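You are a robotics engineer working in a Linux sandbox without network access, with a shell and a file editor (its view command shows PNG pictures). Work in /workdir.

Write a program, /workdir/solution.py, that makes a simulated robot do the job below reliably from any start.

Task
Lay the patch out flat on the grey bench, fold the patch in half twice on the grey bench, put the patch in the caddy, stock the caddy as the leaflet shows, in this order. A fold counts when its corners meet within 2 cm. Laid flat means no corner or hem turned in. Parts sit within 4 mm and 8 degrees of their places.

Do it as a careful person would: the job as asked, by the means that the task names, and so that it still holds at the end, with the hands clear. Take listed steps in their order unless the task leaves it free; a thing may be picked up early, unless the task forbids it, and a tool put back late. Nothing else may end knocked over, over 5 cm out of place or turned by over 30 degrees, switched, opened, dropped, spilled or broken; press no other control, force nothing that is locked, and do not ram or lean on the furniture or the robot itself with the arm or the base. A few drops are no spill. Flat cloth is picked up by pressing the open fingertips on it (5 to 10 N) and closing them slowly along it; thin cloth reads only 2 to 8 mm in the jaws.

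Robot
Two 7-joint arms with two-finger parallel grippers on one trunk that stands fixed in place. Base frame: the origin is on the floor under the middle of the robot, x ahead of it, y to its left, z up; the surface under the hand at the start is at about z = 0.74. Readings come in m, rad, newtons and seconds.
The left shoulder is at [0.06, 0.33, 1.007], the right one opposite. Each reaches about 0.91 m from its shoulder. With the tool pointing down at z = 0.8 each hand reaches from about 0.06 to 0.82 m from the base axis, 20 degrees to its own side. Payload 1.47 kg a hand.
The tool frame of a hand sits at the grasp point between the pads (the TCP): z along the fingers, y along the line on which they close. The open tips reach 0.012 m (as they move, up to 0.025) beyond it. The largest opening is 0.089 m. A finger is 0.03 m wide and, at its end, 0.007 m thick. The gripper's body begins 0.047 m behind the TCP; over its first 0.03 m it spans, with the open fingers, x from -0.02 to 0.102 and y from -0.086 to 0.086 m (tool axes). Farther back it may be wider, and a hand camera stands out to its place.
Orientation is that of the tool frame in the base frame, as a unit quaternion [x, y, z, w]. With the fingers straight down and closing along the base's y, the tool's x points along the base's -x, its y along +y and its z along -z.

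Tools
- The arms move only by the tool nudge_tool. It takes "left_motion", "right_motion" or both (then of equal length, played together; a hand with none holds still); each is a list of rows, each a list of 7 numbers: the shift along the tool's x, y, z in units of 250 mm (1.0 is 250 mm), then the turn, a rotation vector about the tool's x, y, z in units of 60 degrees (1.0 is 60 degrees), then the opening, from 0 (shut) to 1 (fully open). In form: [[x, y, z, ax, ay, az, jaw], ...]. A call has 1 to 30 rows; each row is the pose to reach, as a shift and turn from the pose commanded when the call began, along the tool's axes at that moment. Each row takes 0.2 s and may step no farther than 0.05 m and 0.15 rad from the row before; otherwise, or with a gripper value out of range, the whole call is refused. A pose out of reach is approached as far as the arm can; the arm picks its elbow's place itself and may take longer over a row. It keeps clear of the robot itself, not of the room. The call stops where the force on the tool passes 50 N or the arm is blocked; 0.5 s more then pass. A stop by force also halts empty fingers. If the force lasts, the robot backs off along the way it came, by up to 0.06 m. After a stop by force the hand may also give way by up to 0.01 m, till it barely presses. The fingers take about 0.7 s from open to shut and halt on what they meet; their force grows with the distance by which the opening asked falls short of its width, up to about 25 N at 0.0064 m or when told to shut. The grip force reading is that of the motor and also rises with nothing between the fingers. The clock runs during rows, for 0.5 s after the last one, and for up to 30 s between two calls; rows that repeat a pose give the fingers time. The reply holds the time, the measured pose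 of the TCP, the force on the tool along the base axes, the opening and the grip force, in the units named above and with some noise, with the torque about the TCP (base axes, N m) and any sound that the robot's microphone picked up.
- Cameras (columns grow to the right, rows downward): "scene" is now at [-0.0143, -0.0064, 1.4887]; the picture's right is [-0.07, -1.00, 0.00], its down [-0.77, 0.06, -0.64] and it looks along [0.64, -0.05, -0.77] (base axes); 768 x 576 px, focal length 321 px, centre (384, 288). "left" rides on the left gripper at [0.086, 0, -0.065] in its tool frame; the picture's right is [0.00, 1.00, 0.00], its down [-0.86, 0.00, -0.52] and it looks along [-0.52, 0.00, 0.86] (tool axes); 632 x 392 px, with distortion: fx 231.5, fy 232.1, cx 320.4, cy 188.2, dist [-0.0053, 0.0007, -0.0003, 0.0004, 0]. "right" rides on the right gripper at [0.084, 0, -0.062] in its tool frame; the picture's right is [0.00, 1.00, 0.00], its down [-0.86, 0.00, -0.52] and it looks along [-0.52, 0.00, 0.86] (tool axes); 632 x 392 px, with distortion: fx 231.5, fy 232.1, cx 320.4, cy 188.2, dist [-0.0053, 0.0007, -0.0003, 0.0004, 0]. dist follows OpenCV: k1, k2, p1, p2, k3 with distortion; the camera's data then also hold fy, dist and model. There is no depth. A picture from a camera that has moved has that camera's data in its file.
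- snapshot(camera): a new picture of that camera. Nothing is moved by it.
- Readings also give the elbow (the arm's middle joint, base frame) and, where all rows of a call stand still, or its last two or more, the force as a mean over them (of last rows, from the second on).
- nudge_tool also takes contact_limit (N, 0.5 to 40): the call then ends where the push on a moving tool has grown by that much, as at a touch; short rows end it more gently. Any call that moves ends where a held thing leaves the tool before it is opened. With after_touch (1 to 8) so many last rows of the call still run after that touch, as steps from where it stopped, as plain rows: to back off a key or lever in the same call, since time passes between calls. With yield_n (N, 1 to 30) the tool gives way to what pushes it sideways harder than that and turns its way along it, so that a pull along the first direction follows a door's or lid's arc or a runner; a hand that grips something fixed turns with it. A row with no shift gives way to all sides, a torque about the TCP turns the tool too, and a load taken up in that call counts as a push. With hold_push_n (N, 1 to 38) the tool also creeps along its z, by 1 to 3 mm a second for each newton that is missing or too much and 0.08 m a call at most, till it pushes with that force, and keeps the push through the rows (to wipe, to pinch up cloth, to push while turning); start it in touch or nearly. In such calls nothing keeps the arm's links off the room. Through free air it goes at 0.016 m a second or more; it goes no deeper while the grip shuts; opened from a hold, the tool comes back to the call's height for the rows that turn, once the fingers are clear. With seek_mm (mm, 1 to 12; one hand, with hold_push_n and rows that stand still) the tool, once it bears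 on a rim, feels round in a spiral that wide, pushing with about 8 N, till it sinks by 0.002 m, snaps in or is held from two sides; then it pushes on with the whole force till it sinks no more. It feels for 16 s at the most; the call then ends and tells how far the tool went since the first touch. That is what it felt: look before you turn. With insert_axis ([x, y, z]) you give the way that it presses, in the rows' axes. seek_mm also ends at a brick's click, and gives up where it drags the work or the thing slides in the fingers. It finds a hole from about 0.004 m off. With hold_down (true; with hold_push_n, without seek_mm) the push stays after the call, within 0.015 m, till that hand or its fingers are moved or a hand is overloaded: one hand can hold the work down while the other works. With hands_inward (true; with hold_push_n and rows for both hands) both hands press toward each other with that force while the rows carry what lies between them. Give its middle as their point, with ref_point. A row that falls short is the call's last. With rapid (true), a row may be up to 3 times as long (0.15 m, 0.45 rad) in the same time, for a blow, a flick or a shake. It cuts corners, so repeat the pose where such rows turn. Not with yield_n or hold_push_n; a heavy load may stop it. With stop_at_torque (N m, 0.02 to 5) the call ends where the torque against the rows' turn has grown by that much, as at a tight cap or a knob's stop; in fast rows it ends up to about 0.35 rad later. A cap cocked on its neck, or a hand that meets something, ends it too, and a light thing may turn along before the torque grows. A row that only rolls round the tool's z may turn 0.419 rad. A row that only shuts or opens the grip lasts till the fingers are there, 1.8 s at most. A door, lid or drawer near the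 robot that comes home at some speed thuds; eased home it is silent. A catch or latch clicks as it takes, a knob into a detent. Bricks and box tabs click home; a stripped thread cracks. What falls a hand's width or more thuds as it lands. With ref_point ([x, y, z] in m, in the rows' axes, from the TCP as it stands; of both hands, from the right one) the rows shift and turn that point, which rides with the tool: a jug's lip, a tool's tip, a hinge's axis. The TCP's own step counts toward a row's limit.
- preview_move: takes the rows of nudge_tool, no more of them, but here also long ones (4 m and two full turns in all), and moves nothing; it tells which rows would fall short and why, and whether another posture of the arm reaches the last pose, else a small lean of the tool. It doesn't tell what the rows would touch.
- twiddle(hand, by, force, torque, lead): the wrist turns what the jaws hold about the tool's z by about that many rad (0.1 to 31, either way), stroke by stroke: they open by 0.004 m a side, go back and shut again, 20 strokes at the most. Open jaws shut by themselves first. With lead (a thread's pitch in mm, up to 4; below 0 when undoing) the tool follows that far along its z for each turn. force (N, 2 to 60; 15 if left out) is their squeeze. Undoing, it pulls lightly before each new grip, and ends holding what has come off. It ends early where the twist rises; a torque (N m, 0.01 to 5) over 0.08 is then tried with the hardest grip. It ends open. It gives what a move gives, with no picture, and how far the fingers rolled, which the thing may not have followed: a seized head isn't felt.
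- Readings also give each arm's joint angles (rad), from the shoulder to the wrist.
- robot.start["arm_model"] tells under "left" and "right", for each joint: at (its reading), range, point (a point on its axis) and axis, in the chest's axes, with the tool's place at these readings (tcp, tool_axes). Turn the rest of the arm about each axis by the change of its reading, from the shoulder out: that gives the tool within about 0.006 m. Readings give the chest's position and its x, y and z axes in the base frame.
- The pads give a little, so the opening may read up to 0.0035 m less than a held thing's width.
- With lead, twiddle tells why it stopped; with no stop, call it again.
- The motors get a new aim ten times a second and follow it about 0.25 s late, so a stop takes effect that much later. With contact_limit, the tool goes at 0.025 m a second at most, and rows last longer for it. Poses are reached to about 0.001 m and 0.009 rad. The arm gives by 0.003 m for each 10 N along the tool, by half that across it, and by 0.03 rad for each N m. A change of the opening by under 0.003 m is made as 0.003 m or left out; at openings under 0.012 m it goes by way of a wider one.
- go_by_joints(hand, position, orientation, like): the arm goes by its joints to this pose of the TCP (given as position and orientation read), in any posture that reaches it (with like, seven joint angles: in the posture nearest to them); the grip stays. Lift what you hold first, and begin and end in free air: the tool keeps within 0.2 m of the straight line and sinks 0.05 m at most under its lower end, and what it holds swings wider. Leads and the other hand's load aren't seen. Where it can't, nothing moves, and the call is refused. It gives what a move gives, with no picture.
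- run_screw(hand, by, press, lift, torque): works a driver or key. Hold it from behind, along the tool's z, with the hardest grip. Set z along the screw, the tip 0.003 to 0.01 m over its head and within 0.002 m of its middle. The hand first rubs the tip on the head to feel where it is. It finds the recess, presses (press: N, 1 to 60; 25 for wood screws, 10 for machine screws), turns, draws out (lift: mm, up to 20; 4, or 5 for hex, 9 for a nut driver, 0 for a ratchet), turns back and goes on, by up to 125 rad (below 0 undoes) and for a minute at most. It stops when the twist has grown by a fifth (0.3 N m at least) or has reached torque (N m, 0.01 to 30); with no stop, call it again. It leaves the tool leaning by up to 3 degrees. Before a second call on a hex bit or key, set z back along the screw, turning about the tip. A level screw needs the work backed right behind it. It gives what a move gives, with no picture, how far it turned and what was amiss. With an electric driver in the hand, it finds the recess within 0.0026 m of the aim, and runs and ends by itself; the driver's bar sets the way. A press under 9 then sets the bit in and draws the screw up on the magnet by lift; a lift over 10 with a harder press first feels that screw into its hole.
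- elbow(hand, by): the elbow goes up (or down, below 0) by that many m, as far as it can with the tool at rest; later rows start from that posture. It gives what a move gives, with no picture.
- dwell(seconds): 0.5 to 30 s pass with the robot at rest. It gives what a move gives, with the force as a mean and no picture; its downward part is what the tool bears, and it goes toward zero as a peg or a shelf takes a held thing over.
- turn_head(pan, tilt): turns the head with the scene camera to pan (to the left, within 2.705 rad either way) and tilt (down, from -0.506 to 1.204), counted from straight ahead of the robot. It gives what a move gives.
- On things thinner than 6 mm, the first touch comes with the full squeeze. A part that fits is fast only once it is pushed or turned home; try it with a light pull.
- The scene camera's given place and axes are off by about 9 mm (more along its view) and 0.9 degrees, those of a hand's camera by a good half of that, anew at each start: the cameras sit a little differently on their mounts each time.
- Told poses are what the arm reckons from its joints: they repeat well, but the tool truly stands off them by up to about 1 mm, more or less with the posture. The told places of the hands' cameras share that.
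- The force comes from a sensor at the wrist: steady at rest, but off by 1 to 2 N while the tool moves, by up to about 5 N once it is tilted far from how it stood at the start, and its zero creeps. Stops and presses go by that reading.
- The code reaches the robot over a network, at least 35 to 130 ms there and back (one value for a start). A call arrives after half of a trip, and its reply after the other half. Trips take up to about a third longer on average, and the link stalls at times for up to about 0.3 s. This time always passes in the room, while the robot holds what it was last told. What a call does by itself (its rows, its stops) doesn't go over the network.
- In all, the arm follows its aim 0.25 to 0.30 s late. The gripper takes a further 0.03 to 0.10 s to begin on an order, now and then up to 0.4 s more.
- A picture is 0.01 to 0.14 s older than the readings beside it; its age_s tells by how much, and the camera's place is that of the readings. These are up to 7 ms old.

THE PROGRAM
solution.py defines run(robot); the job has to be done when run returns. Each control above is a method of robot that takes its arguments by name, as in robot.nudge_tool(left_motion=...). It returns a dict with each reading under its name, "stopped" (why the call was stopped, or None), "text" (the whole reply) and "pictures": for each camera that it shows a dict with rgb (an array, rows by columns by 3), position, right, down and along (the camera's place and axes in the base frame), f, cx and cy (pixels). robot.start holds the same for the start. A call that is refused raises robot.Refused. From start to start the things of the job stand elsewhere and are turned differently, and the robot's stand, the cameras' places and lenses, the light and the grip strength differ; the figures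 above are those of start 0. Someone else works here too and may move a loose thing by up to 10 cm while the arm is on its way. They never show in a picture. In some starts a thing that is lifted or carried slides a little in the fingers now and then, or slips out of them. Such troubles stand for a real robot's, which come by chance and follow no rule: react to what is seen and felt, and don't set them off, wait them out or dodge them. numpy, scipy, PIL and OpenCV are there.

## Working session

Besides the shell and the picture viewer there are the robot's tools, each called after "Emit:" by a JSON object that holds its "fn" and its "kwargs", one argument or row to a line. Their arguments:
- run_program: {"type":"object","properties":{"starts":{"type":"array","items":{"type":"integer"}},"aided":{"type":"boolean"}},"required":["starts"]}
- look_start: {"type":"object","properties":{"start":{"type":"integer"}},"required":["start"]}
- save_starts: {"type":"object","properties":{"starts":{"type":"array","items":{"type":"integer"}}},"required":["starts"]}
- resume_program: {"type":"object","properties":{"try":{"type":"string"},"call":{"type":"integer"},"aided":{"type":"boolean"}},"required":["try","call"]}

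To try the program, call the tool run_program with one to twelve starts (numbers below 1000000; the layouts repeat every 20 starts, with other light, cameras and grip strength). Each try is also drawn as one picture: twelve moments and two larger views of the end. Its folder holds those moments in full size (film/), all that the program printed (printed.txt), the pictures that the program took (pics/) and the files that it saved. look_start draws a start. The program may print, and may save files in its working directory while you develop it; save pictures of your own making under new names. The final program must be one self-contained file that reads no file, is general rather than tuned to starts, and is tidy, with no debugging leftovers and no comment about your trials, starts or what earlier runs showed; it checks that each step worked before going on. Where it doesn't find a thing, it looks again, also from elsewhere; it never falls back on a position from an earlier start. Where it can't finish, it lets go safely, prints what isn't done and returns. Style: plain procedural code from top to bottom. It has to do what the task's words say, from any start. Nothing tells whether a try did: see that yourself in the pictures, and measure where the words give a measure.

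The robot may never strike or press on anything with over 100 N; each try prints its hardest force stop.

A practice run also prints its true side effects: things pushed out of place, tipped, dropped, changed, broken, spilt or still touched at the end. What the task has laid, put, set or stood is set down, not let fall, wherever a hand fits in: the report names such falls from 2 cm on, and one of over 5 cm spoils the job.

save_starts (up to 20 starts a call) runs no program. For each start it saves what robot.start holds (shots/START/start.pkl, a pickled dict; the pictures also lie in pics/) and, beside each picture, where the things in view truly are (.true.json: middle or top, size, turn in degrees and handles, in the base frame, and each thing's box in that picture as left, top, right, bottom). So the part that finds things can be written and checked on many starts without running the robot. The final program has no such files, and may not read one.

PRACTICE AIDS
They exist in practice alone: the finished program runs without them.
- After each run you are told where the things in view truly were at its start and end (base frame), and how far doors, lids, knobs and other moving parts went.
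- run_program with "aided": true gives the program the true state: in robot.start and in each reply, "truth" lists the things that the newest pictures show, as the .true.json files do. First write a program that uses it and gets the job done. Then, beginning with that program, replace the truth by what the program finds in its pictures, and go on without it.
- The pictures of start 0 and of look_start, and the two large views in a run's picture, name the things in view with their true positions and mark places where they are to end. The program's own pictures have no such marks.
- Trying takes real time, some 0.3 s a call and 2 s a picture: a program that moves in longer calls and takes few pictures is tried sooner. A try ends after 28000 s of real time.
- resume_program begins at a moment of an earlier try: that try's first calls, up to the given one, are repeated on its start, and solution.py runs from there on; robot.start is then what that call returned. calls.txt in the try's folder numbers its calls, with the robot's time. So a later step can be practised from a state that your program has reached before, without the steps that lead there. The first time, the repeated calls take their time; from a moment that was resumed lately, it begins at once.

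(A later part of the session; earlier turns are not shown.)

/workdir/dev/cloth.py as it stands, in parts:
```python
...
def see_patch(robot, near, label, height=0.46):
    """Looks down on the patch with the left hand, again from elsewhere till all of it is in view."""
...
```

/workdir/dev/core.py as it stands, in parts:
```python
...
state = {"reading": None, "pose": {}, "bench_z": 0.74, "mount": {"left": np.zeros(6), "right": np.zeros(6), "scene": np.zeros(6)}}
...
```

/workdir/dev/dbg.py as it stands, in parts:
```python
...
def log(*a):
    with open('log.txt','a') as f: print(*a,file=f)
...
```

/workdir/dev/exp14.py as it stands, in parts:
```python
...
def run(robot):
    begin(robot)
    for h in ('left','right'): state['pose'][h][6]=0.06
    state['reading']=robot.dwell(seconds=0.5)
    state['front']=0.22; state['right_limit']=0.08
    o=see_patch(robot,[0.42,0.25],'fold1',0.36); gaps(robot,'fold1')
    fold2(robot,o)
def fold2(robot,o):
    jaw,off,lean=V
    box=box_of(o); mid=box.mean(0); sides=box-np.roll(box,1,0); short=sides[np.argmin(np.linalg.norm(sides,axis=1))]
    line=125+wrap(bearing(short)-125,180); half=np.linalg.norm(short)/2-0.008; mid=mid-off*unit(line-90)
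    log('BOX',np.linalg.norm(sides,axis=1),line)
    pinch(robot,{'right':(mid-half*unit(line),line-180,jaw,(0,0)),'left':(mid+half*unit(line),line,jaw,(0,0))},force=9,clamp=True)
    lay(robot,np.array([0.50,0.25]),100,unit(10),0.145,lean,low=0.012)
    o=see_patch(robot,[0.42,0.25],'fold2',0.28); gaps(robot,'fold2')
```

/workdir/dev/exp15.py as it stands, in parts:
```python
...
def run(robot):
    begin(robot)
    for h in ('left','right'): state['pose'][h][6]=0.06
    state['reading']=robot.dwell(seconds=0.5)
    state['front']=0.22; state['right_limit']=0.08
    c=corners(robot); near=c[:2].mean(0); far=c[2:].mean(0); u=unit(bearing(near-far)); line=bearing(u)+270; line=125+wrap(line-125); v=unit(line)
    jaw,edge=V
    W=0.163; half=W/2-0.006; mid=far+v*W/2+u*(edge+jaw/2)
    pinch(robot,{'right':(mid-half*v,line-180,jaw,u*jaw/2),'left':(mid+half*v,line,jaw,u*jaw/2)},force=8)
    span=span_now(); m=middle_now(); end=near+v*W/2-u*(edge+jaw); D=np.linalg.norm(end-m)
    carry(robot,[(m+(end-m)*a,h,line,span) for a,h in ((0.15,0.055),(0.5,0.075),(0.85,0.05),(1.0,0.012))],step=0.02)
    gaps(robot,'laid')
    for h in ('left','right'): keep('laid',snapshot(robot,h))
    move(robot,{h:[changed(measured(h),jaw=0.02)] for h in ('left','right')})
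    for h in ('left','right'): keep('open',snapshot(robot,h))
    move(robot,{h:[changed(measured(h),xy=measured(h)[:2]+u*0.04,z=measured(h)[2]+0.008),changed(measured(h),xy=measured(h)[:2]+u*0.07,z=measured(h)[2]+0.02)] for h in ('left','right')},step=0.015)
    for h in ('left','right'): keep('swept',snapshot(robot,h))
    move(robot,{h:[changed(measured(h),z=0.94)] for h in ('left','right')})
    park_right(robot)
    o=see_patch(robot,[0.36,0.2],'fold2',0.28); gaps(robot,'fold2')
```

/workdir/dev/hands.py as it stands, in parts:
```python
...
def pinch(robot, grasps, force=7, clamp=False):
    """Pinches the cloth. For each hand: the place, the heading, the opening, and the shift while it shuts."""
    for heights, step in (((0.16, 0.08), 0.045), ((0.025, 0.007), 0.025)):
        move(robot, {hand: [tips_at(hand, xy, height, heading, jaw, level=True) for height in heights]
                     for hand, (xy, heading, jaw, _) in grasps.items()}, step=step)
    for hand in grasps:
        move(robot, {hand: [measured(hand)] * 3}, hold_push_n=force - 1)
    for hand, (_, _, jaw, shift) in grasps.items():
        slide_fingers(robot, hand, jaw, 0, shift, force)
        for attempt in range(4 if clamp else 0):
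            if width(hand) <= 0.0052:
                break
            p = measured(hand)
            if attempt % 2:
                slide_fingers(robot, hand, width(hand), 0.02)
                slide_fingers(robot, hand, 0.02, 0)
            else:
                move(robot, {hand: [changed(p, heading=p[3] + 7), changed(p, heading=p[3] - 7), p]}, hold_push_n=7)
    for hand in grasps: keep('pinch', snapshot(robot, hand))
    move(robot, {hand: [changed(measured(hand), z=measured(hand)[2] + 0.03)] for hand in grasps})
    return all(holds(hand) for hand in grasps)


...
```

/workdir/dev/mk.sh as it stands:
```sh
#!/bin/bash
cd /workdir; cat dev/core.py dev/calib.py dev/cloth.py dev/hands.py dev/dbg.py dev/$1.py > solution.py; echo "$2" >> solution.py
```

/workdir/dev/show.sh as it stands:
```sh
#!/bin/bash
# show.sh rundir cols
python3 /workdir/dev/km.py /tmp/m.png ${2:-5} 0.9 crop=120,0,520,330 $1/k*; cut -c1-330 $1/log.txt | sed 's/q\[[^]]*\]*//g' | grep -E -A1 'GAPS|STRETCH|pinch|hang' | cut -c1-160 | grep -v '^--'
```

View /tmp/m.png

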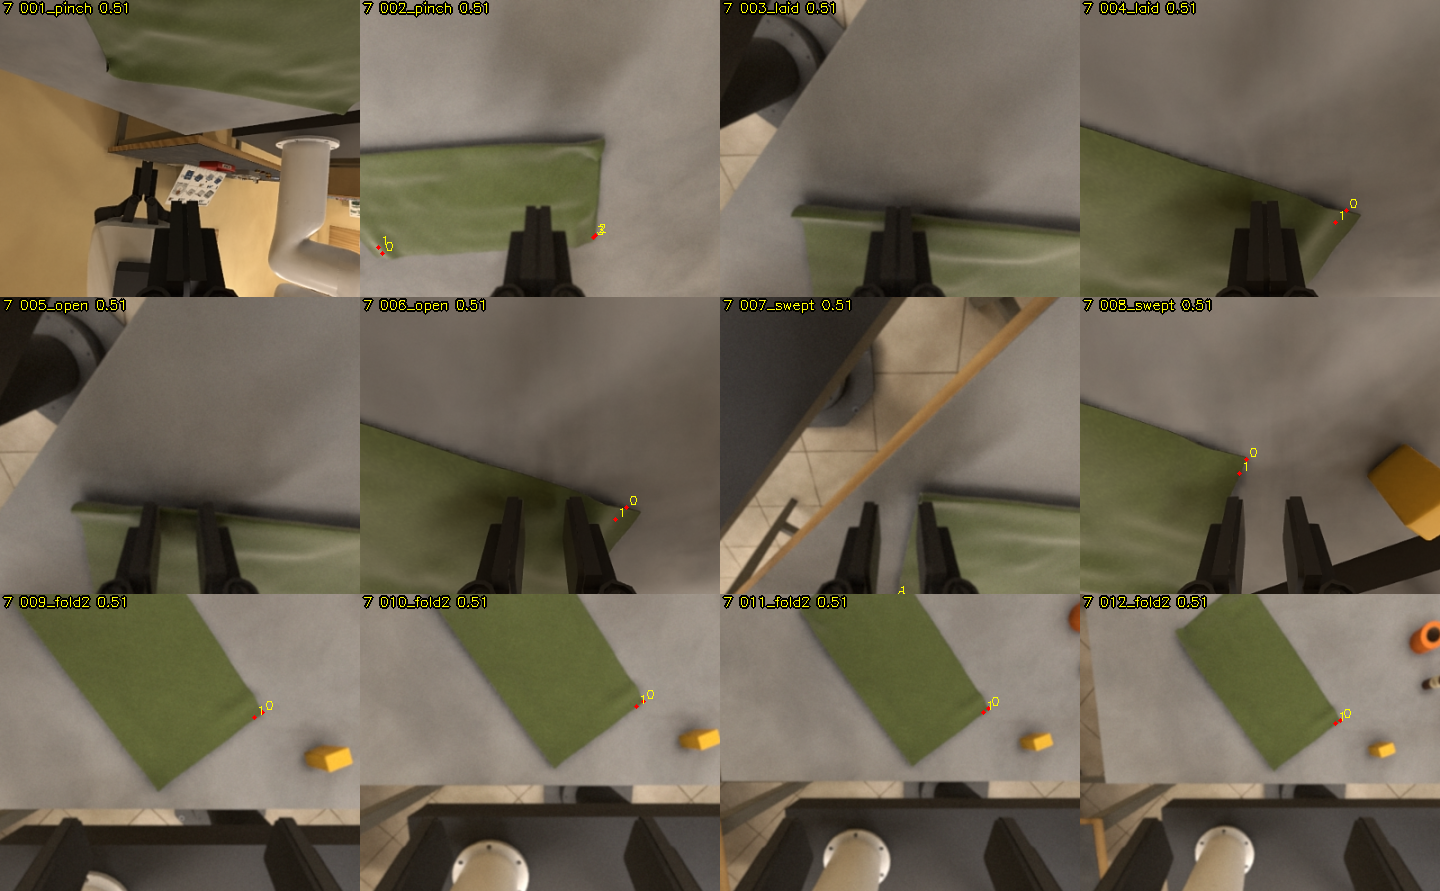

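```bash
cd /workdir; sed -i "s/near=c\[:2\].mean(0); far=c\[2:\].mean(0); u=unit(bearing(near-far)); line=bearing(u)+270; line=125+wrap(line-125)/far=c[:2].mean(0); near=c[2:].mean(0); u=unit(bearing(near-far)); near=near-u*0.04; line=bearing(u)+90/; s/o=see_patch(robot,\[0.36,0.2\],'fold2',0.28)/log('TARGET',near); o=see_patch(robot,[0.46,0.3],'fold2',0.3)/" dev/exp15.py; dev/mk.sh exp15 "V=(0.05,0.005)"
```

```text
(no output)
```

Emit:
{"fn": "resume_program", "kwargs": {
  "try": "runs/019_start7",
  "call": 102,
  "aided": true
}}

```text
start 7: the program ran to its end; ended at 226 s after 28 calls; force stops 0; side effects: none; picture: runs/023_start7/film.png
truly, at the start (base frame, m): patch middle [0.401, 0.213, 0.762], its own corners [[0.393, 0.223, 0.741], [0.321, 0.15, 0.772], [0.363, 0.206, 0.804], [0.527, 0.302, 0.742]], 23% lying open; grey bench top [0.575, -0.05, 0.74], turned -90.0 degrees; caddy top [0.393, -0.38, 0.746], turned -90.0 degrees; eyelet tin middle [0.521, -0.182, 0.76], turned 57.0 degrees; needle case middle [0.413, -0.069, 0.771], turned -149.0 degrees; twine spool middle [0.338, -0.131, 0.768], turned 158.0 degrees; beeswax block middle [0.289, 0.02, 0.761], turned 22.0 degrees; pole splint middle [0.343, -0.209, 0.773], turned -75.0 degrees; seam sealer bottle middle [0.46, -0.141, 0.775], turned 117.0 degrees; patch tape roll middle [0.49, -0.049, 0.755], turned -45.0 degrees; caddy middle [0.425, -0.38, 0.762], turned -90.0 degrees; leaflet middle [0.778, -0.34, 0.873], turned -86.0 degrees
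truly, at the end (base frame, m): patch middle [0.464, 0.29, 0.746], its own corners [[0.515, 0.226, 0.747], [0.388, 0.24, 0.755], [0.592, 0.282, 0.741], [0.591, 0.276, 0.742]], 29% lying open; grey bench top [0.575, -0.05, 0.74], turned -90.0 degrees; caddy top [0.393, -0.38, 0.746], turned -90.0 degrees; eyelet tin middle [0.521, -0.182, 0.76], turned 57.0 degrees; needle case middle [0.413, -0.069, 0.771], turned -149.0 degrees; twine spool middle [0.338, -0.131, 0.768], turned 158.0 degrees; beeswax block middle [0.289, 0.02, 0.761], turned 22.0 degrees; pole splint middle [0.343, -0.209, 0.773], turned -75.0 degrees; seam sealer bottle middle [0.46, -0.141, 0.775], turned 117.0 degrees; patch tape roll middle [0.49, -0.049, 0.755], turned -45.0 degrees; caddy middle [0.425, -0.38, 0.762], turned -90.0 degrees
```

```bash
cd /workdir; dev/show.sh runs/023_start7 4; grep -E ' w0|TARGET' runs/023_start7/log.txt | sed 's/q\[[^]]*\]*//g' | cut -c1-220 | sed -n 4,16p
```

```text
PIC 1 pinch ([[0.381, 0.126, 0.741], [0.374, 0.133, 0.74], [0.59, 0.284, 0.741], [0.589, 0.278, 0.742]], 0.44, 0.762)
PIC 2 pinch ([[0.381, 0.126, 0.741], [0.374, 0.133, 0.74], [0.59, 0.284, 0.741], [0.589, 0.278, 0.742]], 0.44, 0.762)
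 204.7 (  103)  r [0.3803, 0.1354, 0.7921] [-53.0, 0.0, 0.0] F[-0.8, 1.3, -0.1] w0.0091 g28.1  l [0.2908, 0.2545, 0.7938] [127.0, 0.0, -0.0] F[1.1, -1.1, -0.2] 
GAPS laid [[-82, -57, 5], [-203, -44, 17], [0, 0, 0], [-2, -5, 1]] 0.29 0.778
PIC 3 laid ([[0.509, 0.226, 0.746], [0.388, 0.239, 0.757], [0.591, 0.283, 0.741], [0.589, 0.278, 0.742]], 0.29, 0.778)
GAPS fold2 [[-77, -56, 6], [-204, -42, 14], [0, 0, 0], [-1, -6, 1]] 0.29 0.775
 197.4 (   42)  l [0.2717, 0.2396, 0.7644] [127.0, 0.0, -0.0] F[-2.0, 0.5, 11.5] w0.0512 g2.5 
 200.2 (   61)  r [0.3797, 0.1379, 0.7672] [-53.0, 0.0, 1.0] F[-2.5, -0.5, 7.7] w0.0091 g27.9 
 203.1 (   86)  l [0.2919, 0.2542, 0.767] [127.0, 0.0, -0.0] F[-0.2, -1.6, 7.8] w0.0067 g6.2 
 204.7 (  103)  r [0.3803, 0.1354, 0.7921] [-53.0, 0.0, 0.0] F[-0.8, 1.3, -0.1] w0.0091 g28.1  l [0.2908, 0.2545, 0.7938] [127.0, 0.0, -0.0] F[1.1, -1.1, -0.2] w0.0035 g27.1 
 208.1 (  134)  l [0.4253, 0.3539, 0.7789] [127.0, 0.0, -0.0] F[1.8, -3.2, 4.1] w0.004 g27.8  r [0.5157, 0.2296, 0.7807] [-54.0, -9.0, 13.0] F[-2.7, 4.0, 0.2] w0.0091 g27.6 
 210.3 (  154)  l [0.4264, 0.3535, 0.7801] [127.0, 0.0, -0.0] F[0.3, -0.1, 0.4] w0.02 g0.0  r [0.5154, 0.2298, 0.7791] [-54.0, -9.0, 13.0] F[-0.4, 0.4, -0.1] w0.02 g0.0 
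 211.6 (  166)  l [0.4441, 0.3703, 0.7824] [127.0, -0.0, 0.0] F[0.3, -0.1, -0.1] w0.02 g0.0  r [0.531, 0.2383, 0.7836] [-54.0, -10.0, 13.0] F[-0.1, 0.5, -0.1] w0.02 g0.1  right hand out of reach, approached as far as the
 213.7 (  177)  l [0.4446, 0.37, 0.861] [127.0, -0.0, 0.0] F[0.3, 0.5, 0.1] w0.02 g0.0  r [0.5284, 0.2364, 0.8314] [-54.0, -10.0, 13.0] F[-0.2, 0.3, 0.0] w0.02 g0.0  right hand out of reach, approached as far as the arm 
 218.4 (  186)  r [0.3205, -0.1697, 1.02] [45.0, 0.0, -0.0] F[-0.1, 0.1, -0.2] w0.0605 g0.0 
TARGET [0.56042409 0.26160155]
 223.4 (  195)  l [0.3639, 0.3008, 0.9464] [-0.0, 22.0, -0.0] F[0.1, 0.1, 0.2] w0.0888 g0.1 
 225.2 (  199)  l [0.3609, 0.2958, 0.9975] [-0.0, 22.0, 0.0] F[0.6, 0.1, 0.0] w0.0888 g0.2 
```

View /tmp/m.png

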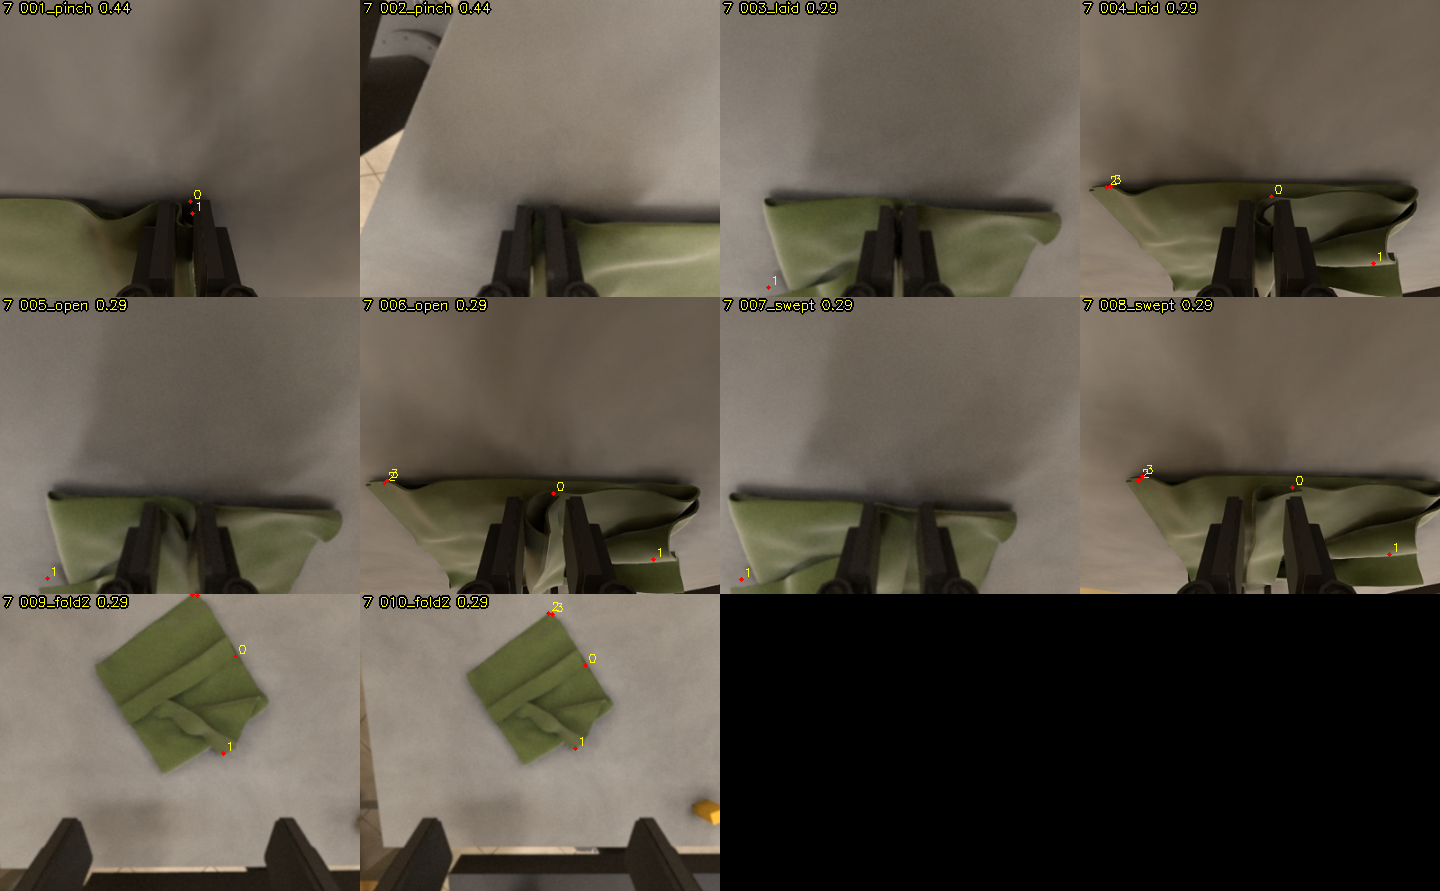

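```bash
cd /workdir; python3 - <<'EOF'
s=open('/workdir/dev/exp14.py').read()
s=s.replace("    o=see_patch(robot,[0.42,0.25],'fold1',0.36)","    state['mount']['left']=np.array([0.7,-1.2,8.2,3.6,3.4,2.7])/1000\n    o=see_patch(robot,[0.40,0.25],'fold1',0.46)")
s=s.replace("half=np.linalg.norm(short)/2-0.008","half=np.linalg.norm(short)/2-0.006")
s=s.replace("log('BOX',","log('BOX',box.round(3).tolist(),")
open('/workdir/dev/exp14.py','w').write(s)
EOF
sed -i 's/width(hand) <= 0.0052/width(hand) <= 0.0074/' dev/hands.py; dev/mk.sh exp14 "V=(0.055,0.003,0)"
```

```text
(no output)
```

Emit:
{"fn": "resume_program", "kwargs": {
  "try": "runs/019_start7",
  "call": 102,
  "aided": true
}}

```text
start 7: the program ran to its end; ended at 233 s after 30 calls; force stops 0; side effects: none; picture: runs/024_start7/film.png
truly, at the start (base frame, m): patch middle [0.401, 0.213, 0.762], its own corners [[0.393, 0.223, 0.741], [0.321, 0.15, 0.772], [0.363, 0.206, 0.804], [0.527, 0.302, 0.742]], 23% lying open; grey bench top [0.575, -0.05, 0.74], turned -90.0 degrees; caddy top [0.393, -0.38, 0.746], turned -90.0 degrees; eyelet tin middle [0.521, -0.182, 0.76], turned 57.0 degrees; needle case middle [0.413, -0.069, 0.771], turned -149.0 degrees; twine spool middle [0.338, -0.131, 0.768], turned 158.0 degrees; beeswax block middle [0.289, 0.02, 0.761], turned 22.0 degrees; pole splint middle [0.343, -0.209, 0.773], turned -75.0 degrees; seam sealer bottle middle [0.46, -0.141, 0.775], turned 117.0 degrees; patch tape roll middle [0.49, -0.049, 0.755], turned -45.0 degrees; caddy middle [0.425, -0.38, 0.762], turned -90.0 degrees; leaflet middle [0.778, -0.34, 0.873], turned -86.0 degrees
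truly, at the end (base frame, m): patch middle [0.447, 0.242, 0.745], its own corners [[0.386, 0.143, 0.741], [0.386, 0.15, 0.741], [0.358, 0.171, 0.741], [0.406, 0.152, 0.741]], 28% lying open; grey bench top [0.575, -0.05, 0.74], turned -90.0 degrees; caddy top [0.393, -0.38, 0.746], turned -90.0 degrees; eyelet tin middle [0.521, -0.182, 0.76], turned 57.0 degrees; needle case middle [0.413, -0.069, 0.771], turned -149.0 degrees; twine spool middle [0.338, -0.131, 0.768], turned 158.0 degrees; beeswax block middle [0.289, 0.02, 0.761], turned 22.0 degrees; pole splint middle [0.343, -0.209, 0.773], turned -75.0 degrees; seam sealer bottle middle [0.46, -0.141, 0.775], turned 117.0 degrees; patch tape roll middle [0.49, -0.049, 0.755], turned -45.0 degrees; caddy middle [0.425, -0.38, 0.762], turned -90.0 degrees
```

```bash
cd /workdir; dev/show.sh runs/024_start7 4; grep -E ' w0|BOX' runs/024_start7/log.txt | sed 's/q\[[^]]*\]*//g' | cut -c1-220 | sed -n 2,16p
```

```text
GAPS fold1 [[-250, -196, 0], [-257, -186, 0], [0, 0, 0], [-1, -5, 1]] 0.51 0.76
BOX [[0.243, 0.227], [0.343, 0.093], [0.597, 0.281], [0.498, 0.415]] [0.3168429  0.16721863 0.31684291 0.16721864] 126.49541696614321
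PIC 2 pinch ([[0.365, 0.108, 0.741], [0.359, 0.116, 0.741], [0.578, 0.295, 0.742], [0.568, 0.267, 0.741]], 0.44, 0.766)
PIC 3 pinch ([[0.365, 0.108, 0.741], [0.359, 0.116, 0.741], [0.578, 0.295, 0.742], [0.568, 0.267, 0.741]], 0.44, 0.766)
 210.5 (  120)  r [0.4619, 0.1905, 0.7907] [-53.0, -0.0, 0.0] F[-1.3, 1.8, -0.2] w0.004 g8.1  l [0.3722, 0.3139, 0.7925] [127.0, 0.0, 0.0] F[1.6, -1.4, -0.2] w0
 214.2 (  144) stopped in row 2 (left hand): the force on the tool changed by as much as was asked; the commanded pose now lies on the row's line, as far along 
STRETCH 0.15244700931528446 0.15441542968349245
GAPS hang [[-5, -34, 29], [-1, -24, 26], [0, 0, 0], [4, -29, 30]] 0.07 0.968
PIC 4 hang ([[0.274, 0.126, 0.817], [0.278, 0.136, 0.814], [0.281, 0.16, 0.788], [0.28, 0.132, 0.818]], 0.07, 0.968)
 218.0 (  173)  l [0.4865, 0.3212, 0.7764] [100.0, -0.0, -0.0] F[0.3, 0.2, 0.8] w0.0032 g11.7  r [0.5137, 0.1757, 0.7772] [-79.0, 0.0, 0.0] F[0.0, 0.3, 0.0] w0.
GAPS laid [[28, -29, 0], [28, -21, 0], [0, 0, 0], [48, -19, 0]] 0.24 0.776
 219.2 (  180)  l [0.4863, 0.3213, 0.7751] [100.0, -0.0, -0.0] F[0.0, 0.3, 0.1] w0.0304 g0.1  r [0.514, 0.1755, 0.7772] [-79.0, 0.0, 0.0] F[0.1, 0.2, -0.1] w0.0
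GAPS fold2 [[28, -28, 0], [28, -21, 0], [0, 0, 0], [48, -19, 0]] 0.28 0.763
BOX [[0.243, 0.227], [0.343, 0.093], [0.597, 0.281], [0.498, 0.415]] [0.3168429  0.16721863 0.31684291 0.16721864] 126.49541696614321
 194.3 (   14)  r [0.4649, 0.1904, 0.8413] [-53.0, 0.0, 0.0] F[-0.2, 0.2, 0.0] w0.0544 g0.1  l [0.3704, 0.3149, 0.8398] [127.0, -0.0, 0.0] F[0.5, 0.2, -0.2] w0.0547 g0.0 
 195.8 (   17)  r [0.4646, 0.1904, 0.7671] [-54.0, -0.0, -0.0] F[-0.3, 0.4, 0.2] w0.0544 g0.0  l [0.3723, 0.3148, 0.7664] [127.0, -0.0, -0.0] F[0.2, -0.1, 0.2] w0.0547 g0.0 
 197.0 (   22)  r [0.4646, 0.1911, 0.7643] [-53.0, 0.0, 0.0] F[-0.6, -1.4, 7.9] w0.0547 g1.4 
 198.4 (   28)  l [0.3733, 0.3144, 0.7633] [127.0, 0.0, -0.0] F[-1.6, 0.8, 11.2] w0.056 g2.1 
 201.4 (   51)  r [0.4643, 0.1923, 0.7673] [-53.0, -0.0, 0.0] F[-1.2, -0.6, 8.9] w0.0083 g15.0 
 202.9 (   65)  r [0.4645, 0.1926, 0.7674] [-53.0, 0.0, 0.0] F[-0.9, 0.5, 7.3] w0.008 g14.0 
 204.5 (   76)  r [0.4653, 0.1925, 0.7674] [-53.0, -0.0, 0.0] F[-0.8, -0.3, 7.4] w0.02 g0.1 
 206.4 (   87)  r [0.4642, 0.192, 0.7672] [-53.0, 0.0, 1.0] F[-0.3, 0.9, 6.8] w0.004 g8.9 
 209.4 (  109)  l [0.3745, 0.3137, 0.7666] [127.0, 1.0, -0.0] F[0.7, -1.3, 7.6] w0.0032 g11.9 
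 210.5 (  120)  r [0.4619, 0.1905, 0.7907] [-53.0, -0.0, 0.0] F[-1.3, 1.8, -0.2] w0.004 g8.1  l [0.3722, 0.3139, 0.7925] [127.0, 0.0, 0.0] F[1.6, -1.4, -0.2] w0.0032 g11.7 
 213.1 (  138)  l [0.2453, 0.2823, 0.9694] [101.0, 0.0, 0.0] F[0.6, -1.1, 0.1] w0.0032 g12.0  r [0.2739, 0.1327, 0.9703] [-79.0, 0.0, -0.0] F[-0.4, 1.5, 0.0] w0.004 g8.2 
 214.2 (  144) stopped in row 2 (left hand): the force on the tool changed by as much as was asked; the commanded pose now lies on the row's line, as far along as the tool got l [0.2456, 0.2844, 0.9697] [101.0, 0.0, 0.0]
 218.0 (  173)  l [0.4865, 0.3212, 0.7764] [100.0, -0.0, -0.0] F[0.3, 0.2, 0.8] w0.0032 g11.7  r [0.5137, 0.1757, 0.7772] [-79.0, 0.0, 0.0] F[0.0, 0.3, 0.0] w0.004 g8.3 
 219.2 (  180)  l [0.4863, 0.3213, 0.7751] [100.0, -0.0, -0.0] F[0.0, 0.3, 0.1] w0.0304 g0.1  r [0.514, 0.1755, 0.7772] [-79.0, 0.0, 0.0] F[0.1, 0.2, -0.1] w0.0301 g0.1 
```

View /tmp/m.png

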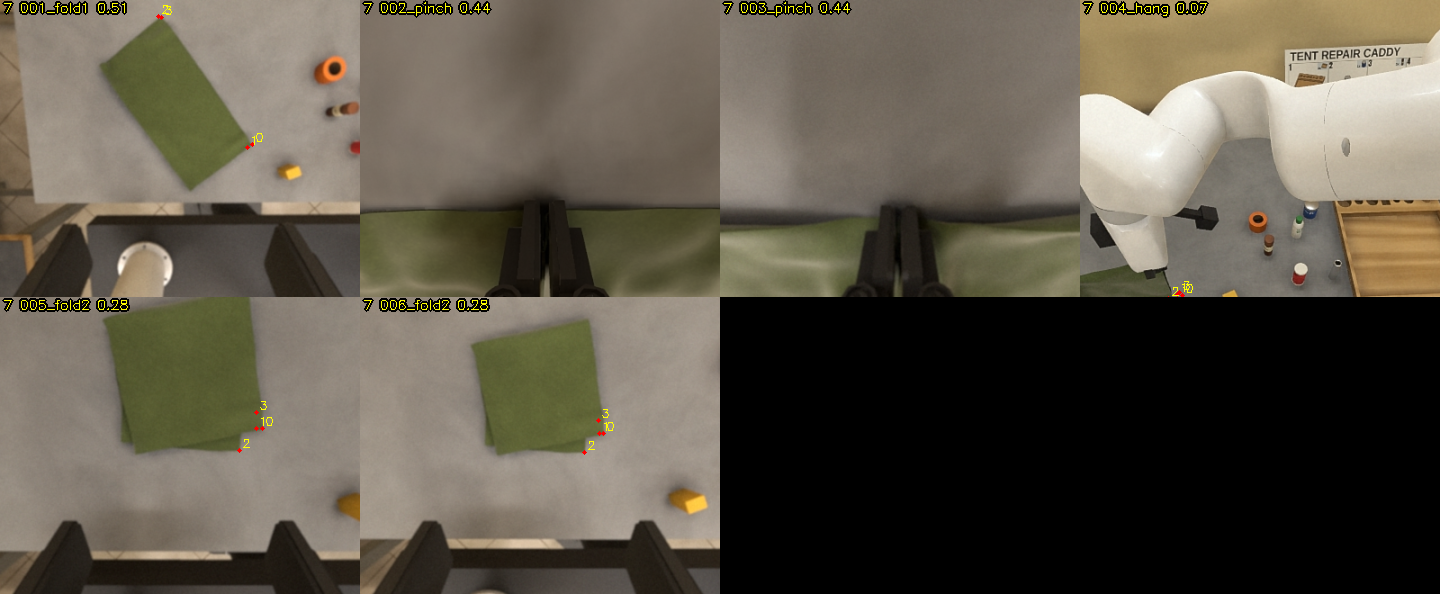

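```bash
cd /workdir
python3 - <<'EOF'
import glob,subprocess
fs=[]
for s in range(8):
    a=sorted(glob.glob(f'/workdir/runs/008_start{s}/k*state.pkl')+glob.glob(f'/workdir/runs/008_start{s}/k*heap.pkl'))
    # keep last of consecutive numbers
    n=[int(f.split('/k')[-1][:3]) for f in a]
    a=[f for f,k in zip(a,n) if k+1 not in n]
    a=(a+[a[-1]]*6)[:6]
    fs+=a
subprocess.run(['python3','dev/km.py','/tmp/m.png','6','0.75','crop=140,0,500,290']+fs)
EOF
```

```text
(no output)
```

View /tmp/m.png

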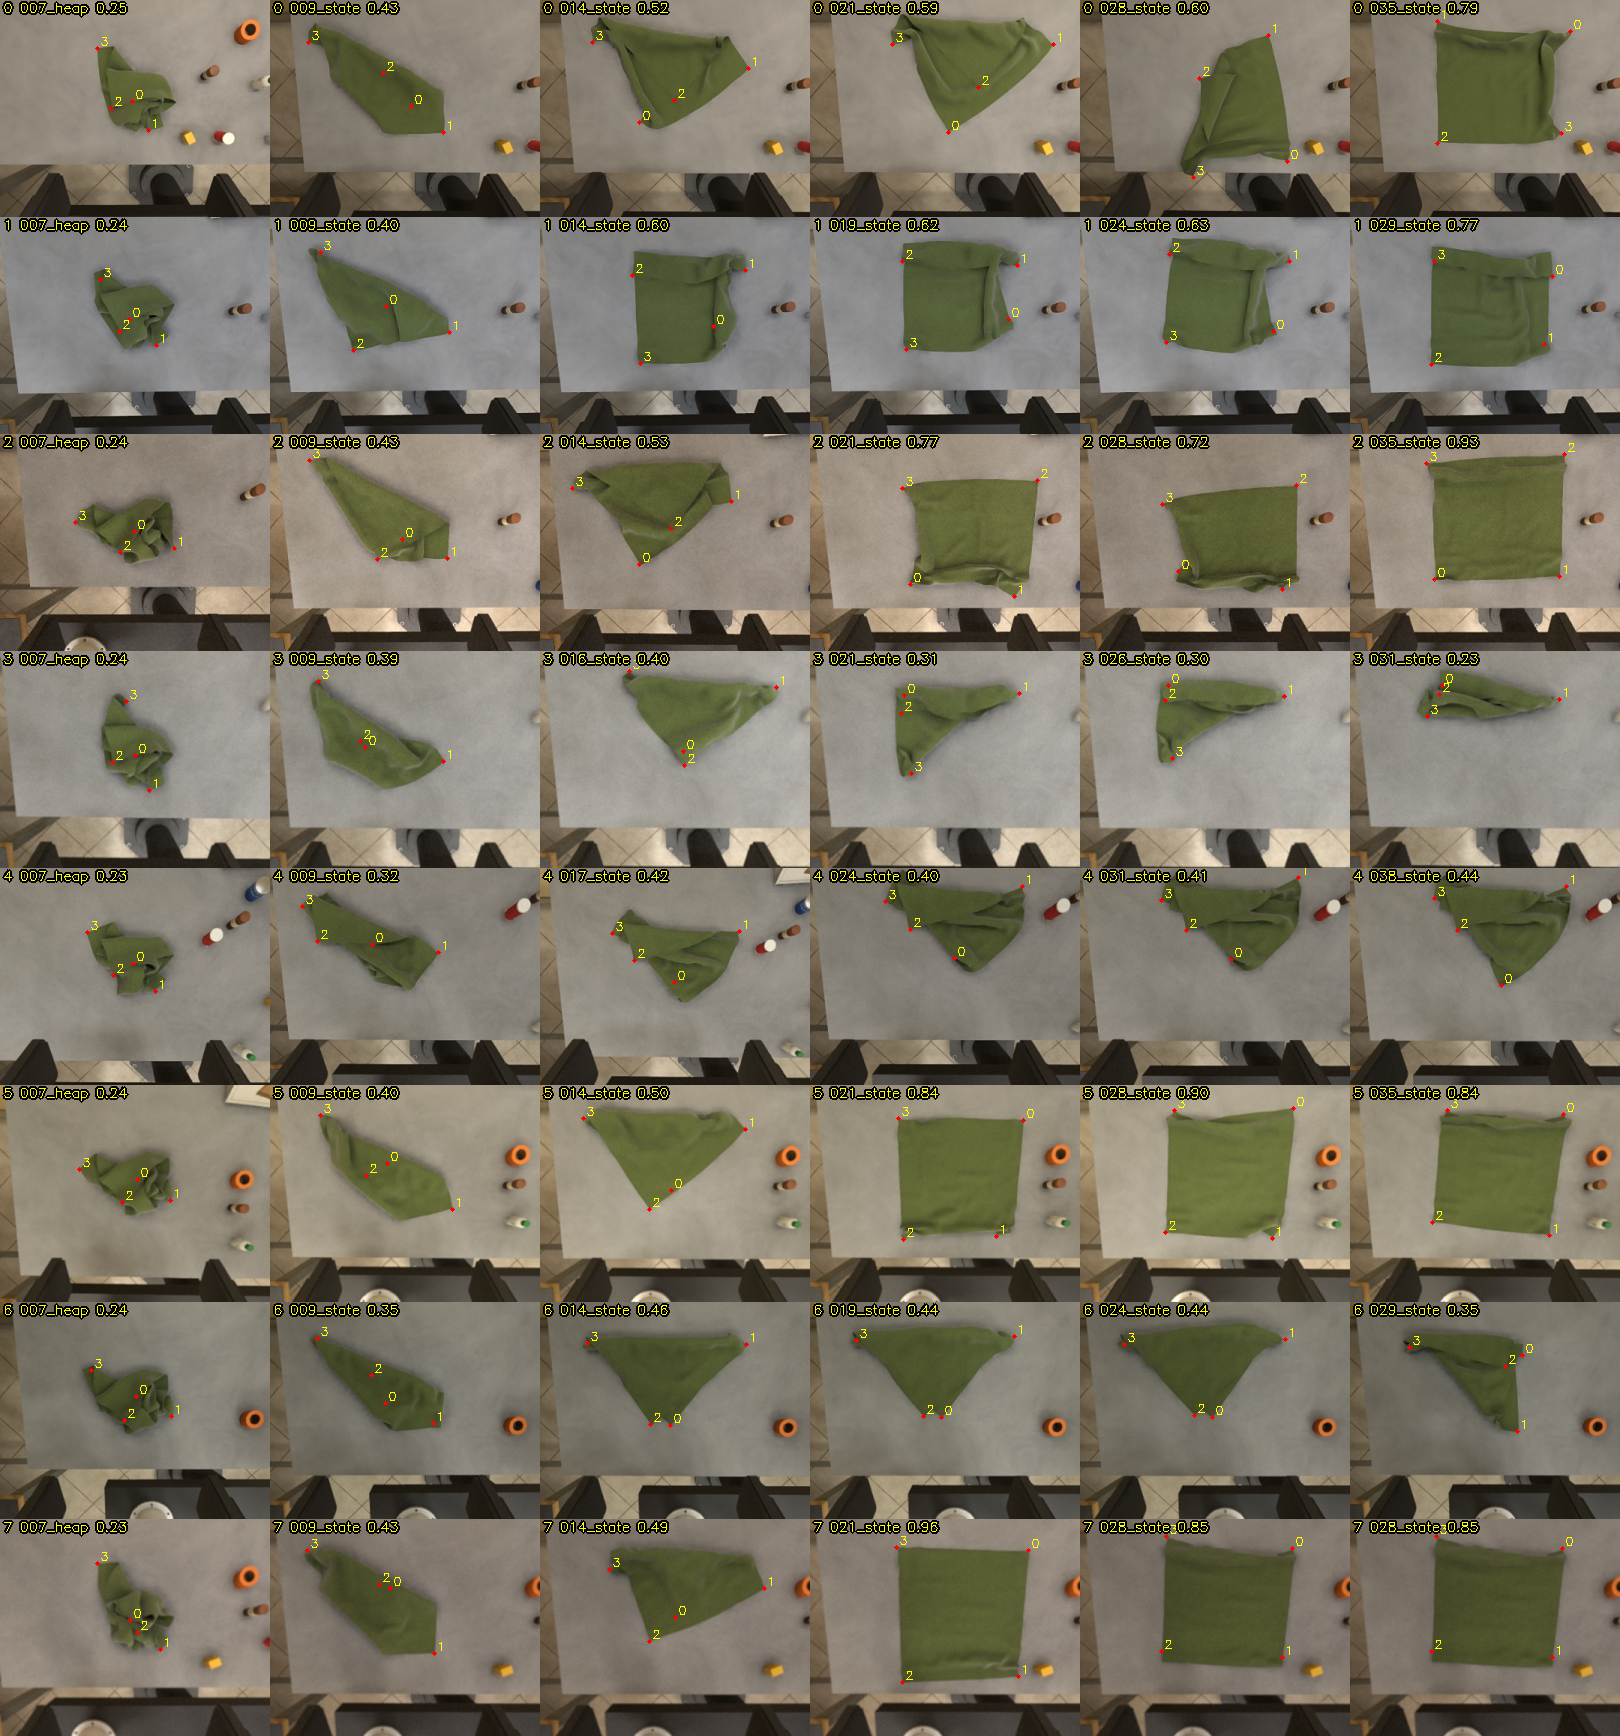

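```bash
cd /workdir; python3 - <<'EOF'
import json,glob,numpy as np
for s in range(20):
    T={}
    for f in glob.glob(f'shots/{s}/pics/*.true.json'):
        for t in json.load(open(f))['things']:
            T[t['name']+('_' if 'top' in t else '')]=t
    b=T['grey bench_']['top']; P=np.array([t['centre'][:2] for n,t in T.items() if 'tilt' in t and n not in('leaflet','caddy')])
    lf=T.get('leaflet'); c=T['patch']
    print(s,'front %.2f cy %.2f'%(b[0]-.355,b[1]),'parts',len(P),'y max %.3f'%P[:,1].max(),'x',P[:,0].min(),P[:,0].max(),'leaf',lf and (lf['centre'],lf['size'],lf['yaw']),'patch',c['centre'][:2])
EOF
ls runs/007_start20/
```

```text
0 front 0.32 cy -0.05 parts 7 y max 0.045 x 0.388 0.643 leaf None patch [0.494, 0.177]
1 front 0.27 cy -0.10 parts 7 y max -0.045 x 0.288 0.651 leaf ([0.804, -0.177, 0.873], [0.42, 0.193, 0.265], -85.0) patch [0.472, 0.204]
2 front 0.27 cy -0.15 parts 7 y max -0.084 x 0.328 0.65 leaf ([0.807, -0.241, 0.873], [0.42, 0.193, 0.265], -85.0) patch [0.409, 0.188]
3 front 0.32 cy -0.15 parts 7 y max -0.166 x 0.338 0.605 leaf ([0.835, -0.435, 0.873], [0.42, 0.193, 0.265], -103.0) patch [0.492, 0.155]
4 front 0.27 cy -0.05 parts 7 y max 0.004 x 0.305 0.691 leaf None patch [0.528, 0.185]
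5 front 0.22 cy -0.05 parts 7 y max -0.004 x 0.323 0.485 leaf ([0.747, -0.183, 0.873], [0.42, 0.193, 0.265], -95.0) patch [0.474, 0.249]
6 front 0.22 cy 0.05 parts 7 y max 0.079 x 0.24 0.535 leaf ([0.796, -0.137, 0.873], [0.42, 0.193, 0.265], -84.0) patch [0.402, 0.377]
7 front 0.22 cy -0.05 parts 7 y max 0.020 x 0.289 0.521 leaf ([0.778, -0.34, 0.873], [0.42, 0.193, 0.265], -86.0) patch [0.401, 0.213]
8 front 0.22 cy -0.05 parts 7 y max -0.006 x 0.266 0.56 leaf ([0.738, -0.305, 0.873], [0.42, 0.193, 0.265], -85.0) patch [0.41, 0.213]
9 front 0.27 cy -0.05 parts 7 y max 0.044 x 0.299 0.615 leaf None patch [0.406, 0.264]
10 front 0.22 cy 0.00 parts 7 y max 0.073 x 0.248 0.541 leaf ([0.797, -0.225, 0.873], [0.42, 0.193, 0.265], -85.0) patch [0.415, 0.323]
11 front 0.22 cy -0.15 parts 7 y max -0.077 x 0.277 0.54 leaf ([0.728, -0.293, 0.873], [0.42, 0.193, 0.265], -101.0) patch [0.444, 0.194]
12 front 0.22 cy -0.10 parts 7 y max -0.075 x 0.264 0.539 leaf ([0.762, -0.351, 0.873], [0.42, 0.193, 0.265], -85.0) patch [0.421, 0.232]
13 front 0.22 cy 0.00 parts 7 y max 0.089 x 0.244 0.52 leaf ([0.754, -0.185, 0.873], [0.42, 0.193, 0.265], -96.0) patch [0.399, 0.217]
14 front 0.32 cy -0.05 parts 7 y max -0.043 x 0.357 0.665 leaf None patch [0.551, 0.197]
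15 front 0.22 cy -0.05 parts 7 y max 0.025 x 0.271 0.538 leaf ([0.726, -0.319, 0.873], [0.42, 0.193, 0.265], -79.0) patch [0.435, 0.308]
16 front 0.27 cy -0.15 parts 7 y max -0.116 x 0.363 0.555 leaf ([0.785, -0.22, 0.873], [0.42, 0.193, 0.265], -103.0) patch [0.47, 0.207]
17 front 0.22 cy -0.15 parts 7 y max -0.127 x 0.283 0.514 leaf ([0.737, -0.36, 0.873], [0.42, 0.193, 0.265], -88.0) patch [0.392, 0.157]
18 front 0.22 cy -0.05 parts 7 y max 0.000 x 0.33 0.534 leaf ([0.74, -0.138, 0.873], [0.42, 0.193, 0.265], -87.0) patch [0.429, 0.191]
19 front 0.32 cy -0.10 parts 7 y max -0.022 x 0.391 0.706 leaf None patch [0.55, 0.169]
calls.txt
film
film.png
k001_calL.pkl
k002_calL.pkl
k003_calL.pkl
k004_calL.pkl
k005_calL.pkl
k006_calL.pkl
k007_scene.pkl
k008_calR.pkl
k009_calR.pkl
k010_calR.pkl
k011_calR.pkl
k012_calR.pkl
k013_calR.pkl
k014_rack.pkl
k015_rack.pkl
k016_rack.pkl
k017_rack.pkl
k018_rack.pkl
k019_rack.pkl
k020_parts.pkl
k021_parts.pkl
log.txt
pics
printed.txt
solution.py
```

```bash
cd /workdir; python3 dev/km.py /tmp/m.png 3 1.0 runs/007_start20/k*{rack,parts,scene}.pkl runs/007_start46/k*{rack,parts,scene}.pkl; cat dev/exp3.py
```

```text
def run(robot):
    begin(robot)
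    b=truth('grey bench')['top']; x0=b[0]-0.355; cy=b[1]
    settle_posture(robot,'right',pose([0.30,-0.50],1.08,-30,JAW_MAX))
    settle_posture(robot,'left',pose([0.40,0.20],1.08,0,JAW_MAX))
    for xy,z,heading,lean in [((0.40,0.15),1.08,0,25),((0.45,0.10),1.04,-80,20),((0.42,0.15),1.05,-150,15),((0.42,0.05),1.0,-60,0),((0.40,0.10),1.05,70,20),((0.45,0.15),1.0,0,40)]:
        move(robot,{'left':[pose(xy,z,heading,JAW_MAX,lean*unit(heading))]})
        keep('calL',snapshot(robot,'left'))
    move(robot,{'left':[pose((0.35,0.5),1.08,20,JAW_MAX)]})
    keep('scene',snapshot(robot,'scene'))
    for xy,z,heading,lean in [((0.40,-0.30),1.08,0,25),((0.45,-0.25),1.04,80,20),((0.42,-0.25),1.05,160,15),((0.45,-0.15),1.0,60,0),((0.42,-0.25),1.05,-70,20),((0.45,-0.25),1.0,0,40)]:
        move(robot,{'right':[pose(xy,z,heading,JAW_MAX,lean*unit(heading))]})
        keep('calR',snapshot(robot,'right'))
    sx=b[0]-0.15+0.118; sy=cy-0.33
    for xy,z,heading,lean in [((sx-0.06,sy),0.87,0,20),((sx-0.06,sy),0.93,0,20),((sx-0.05,sy+0.05),0.83,0,0),((sx-0.05,sy-0.05),0.83,0,0),((sx,sy-0.03),0.86,90,10),((sx-0.02,sy+0.03),0.86,-90,10)]:
        move(robot,{'right':[pose(xy,z,heading,JAW_MAX,lean*unit(heading))]})
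        keep('rack',snapshot(robot,'right'))
    for xy,z,heading,lean in [((x0+0.15,cy-0.06),0.95,0,20),((x0+0.15,cy-0.1),0.9,90,20)]:
        move(robot,{'right':[pose(xy,z,heading,JAW_MAX,lean*unit(heading))]})
        keep('parts',snapshot(robot,'right'))
```

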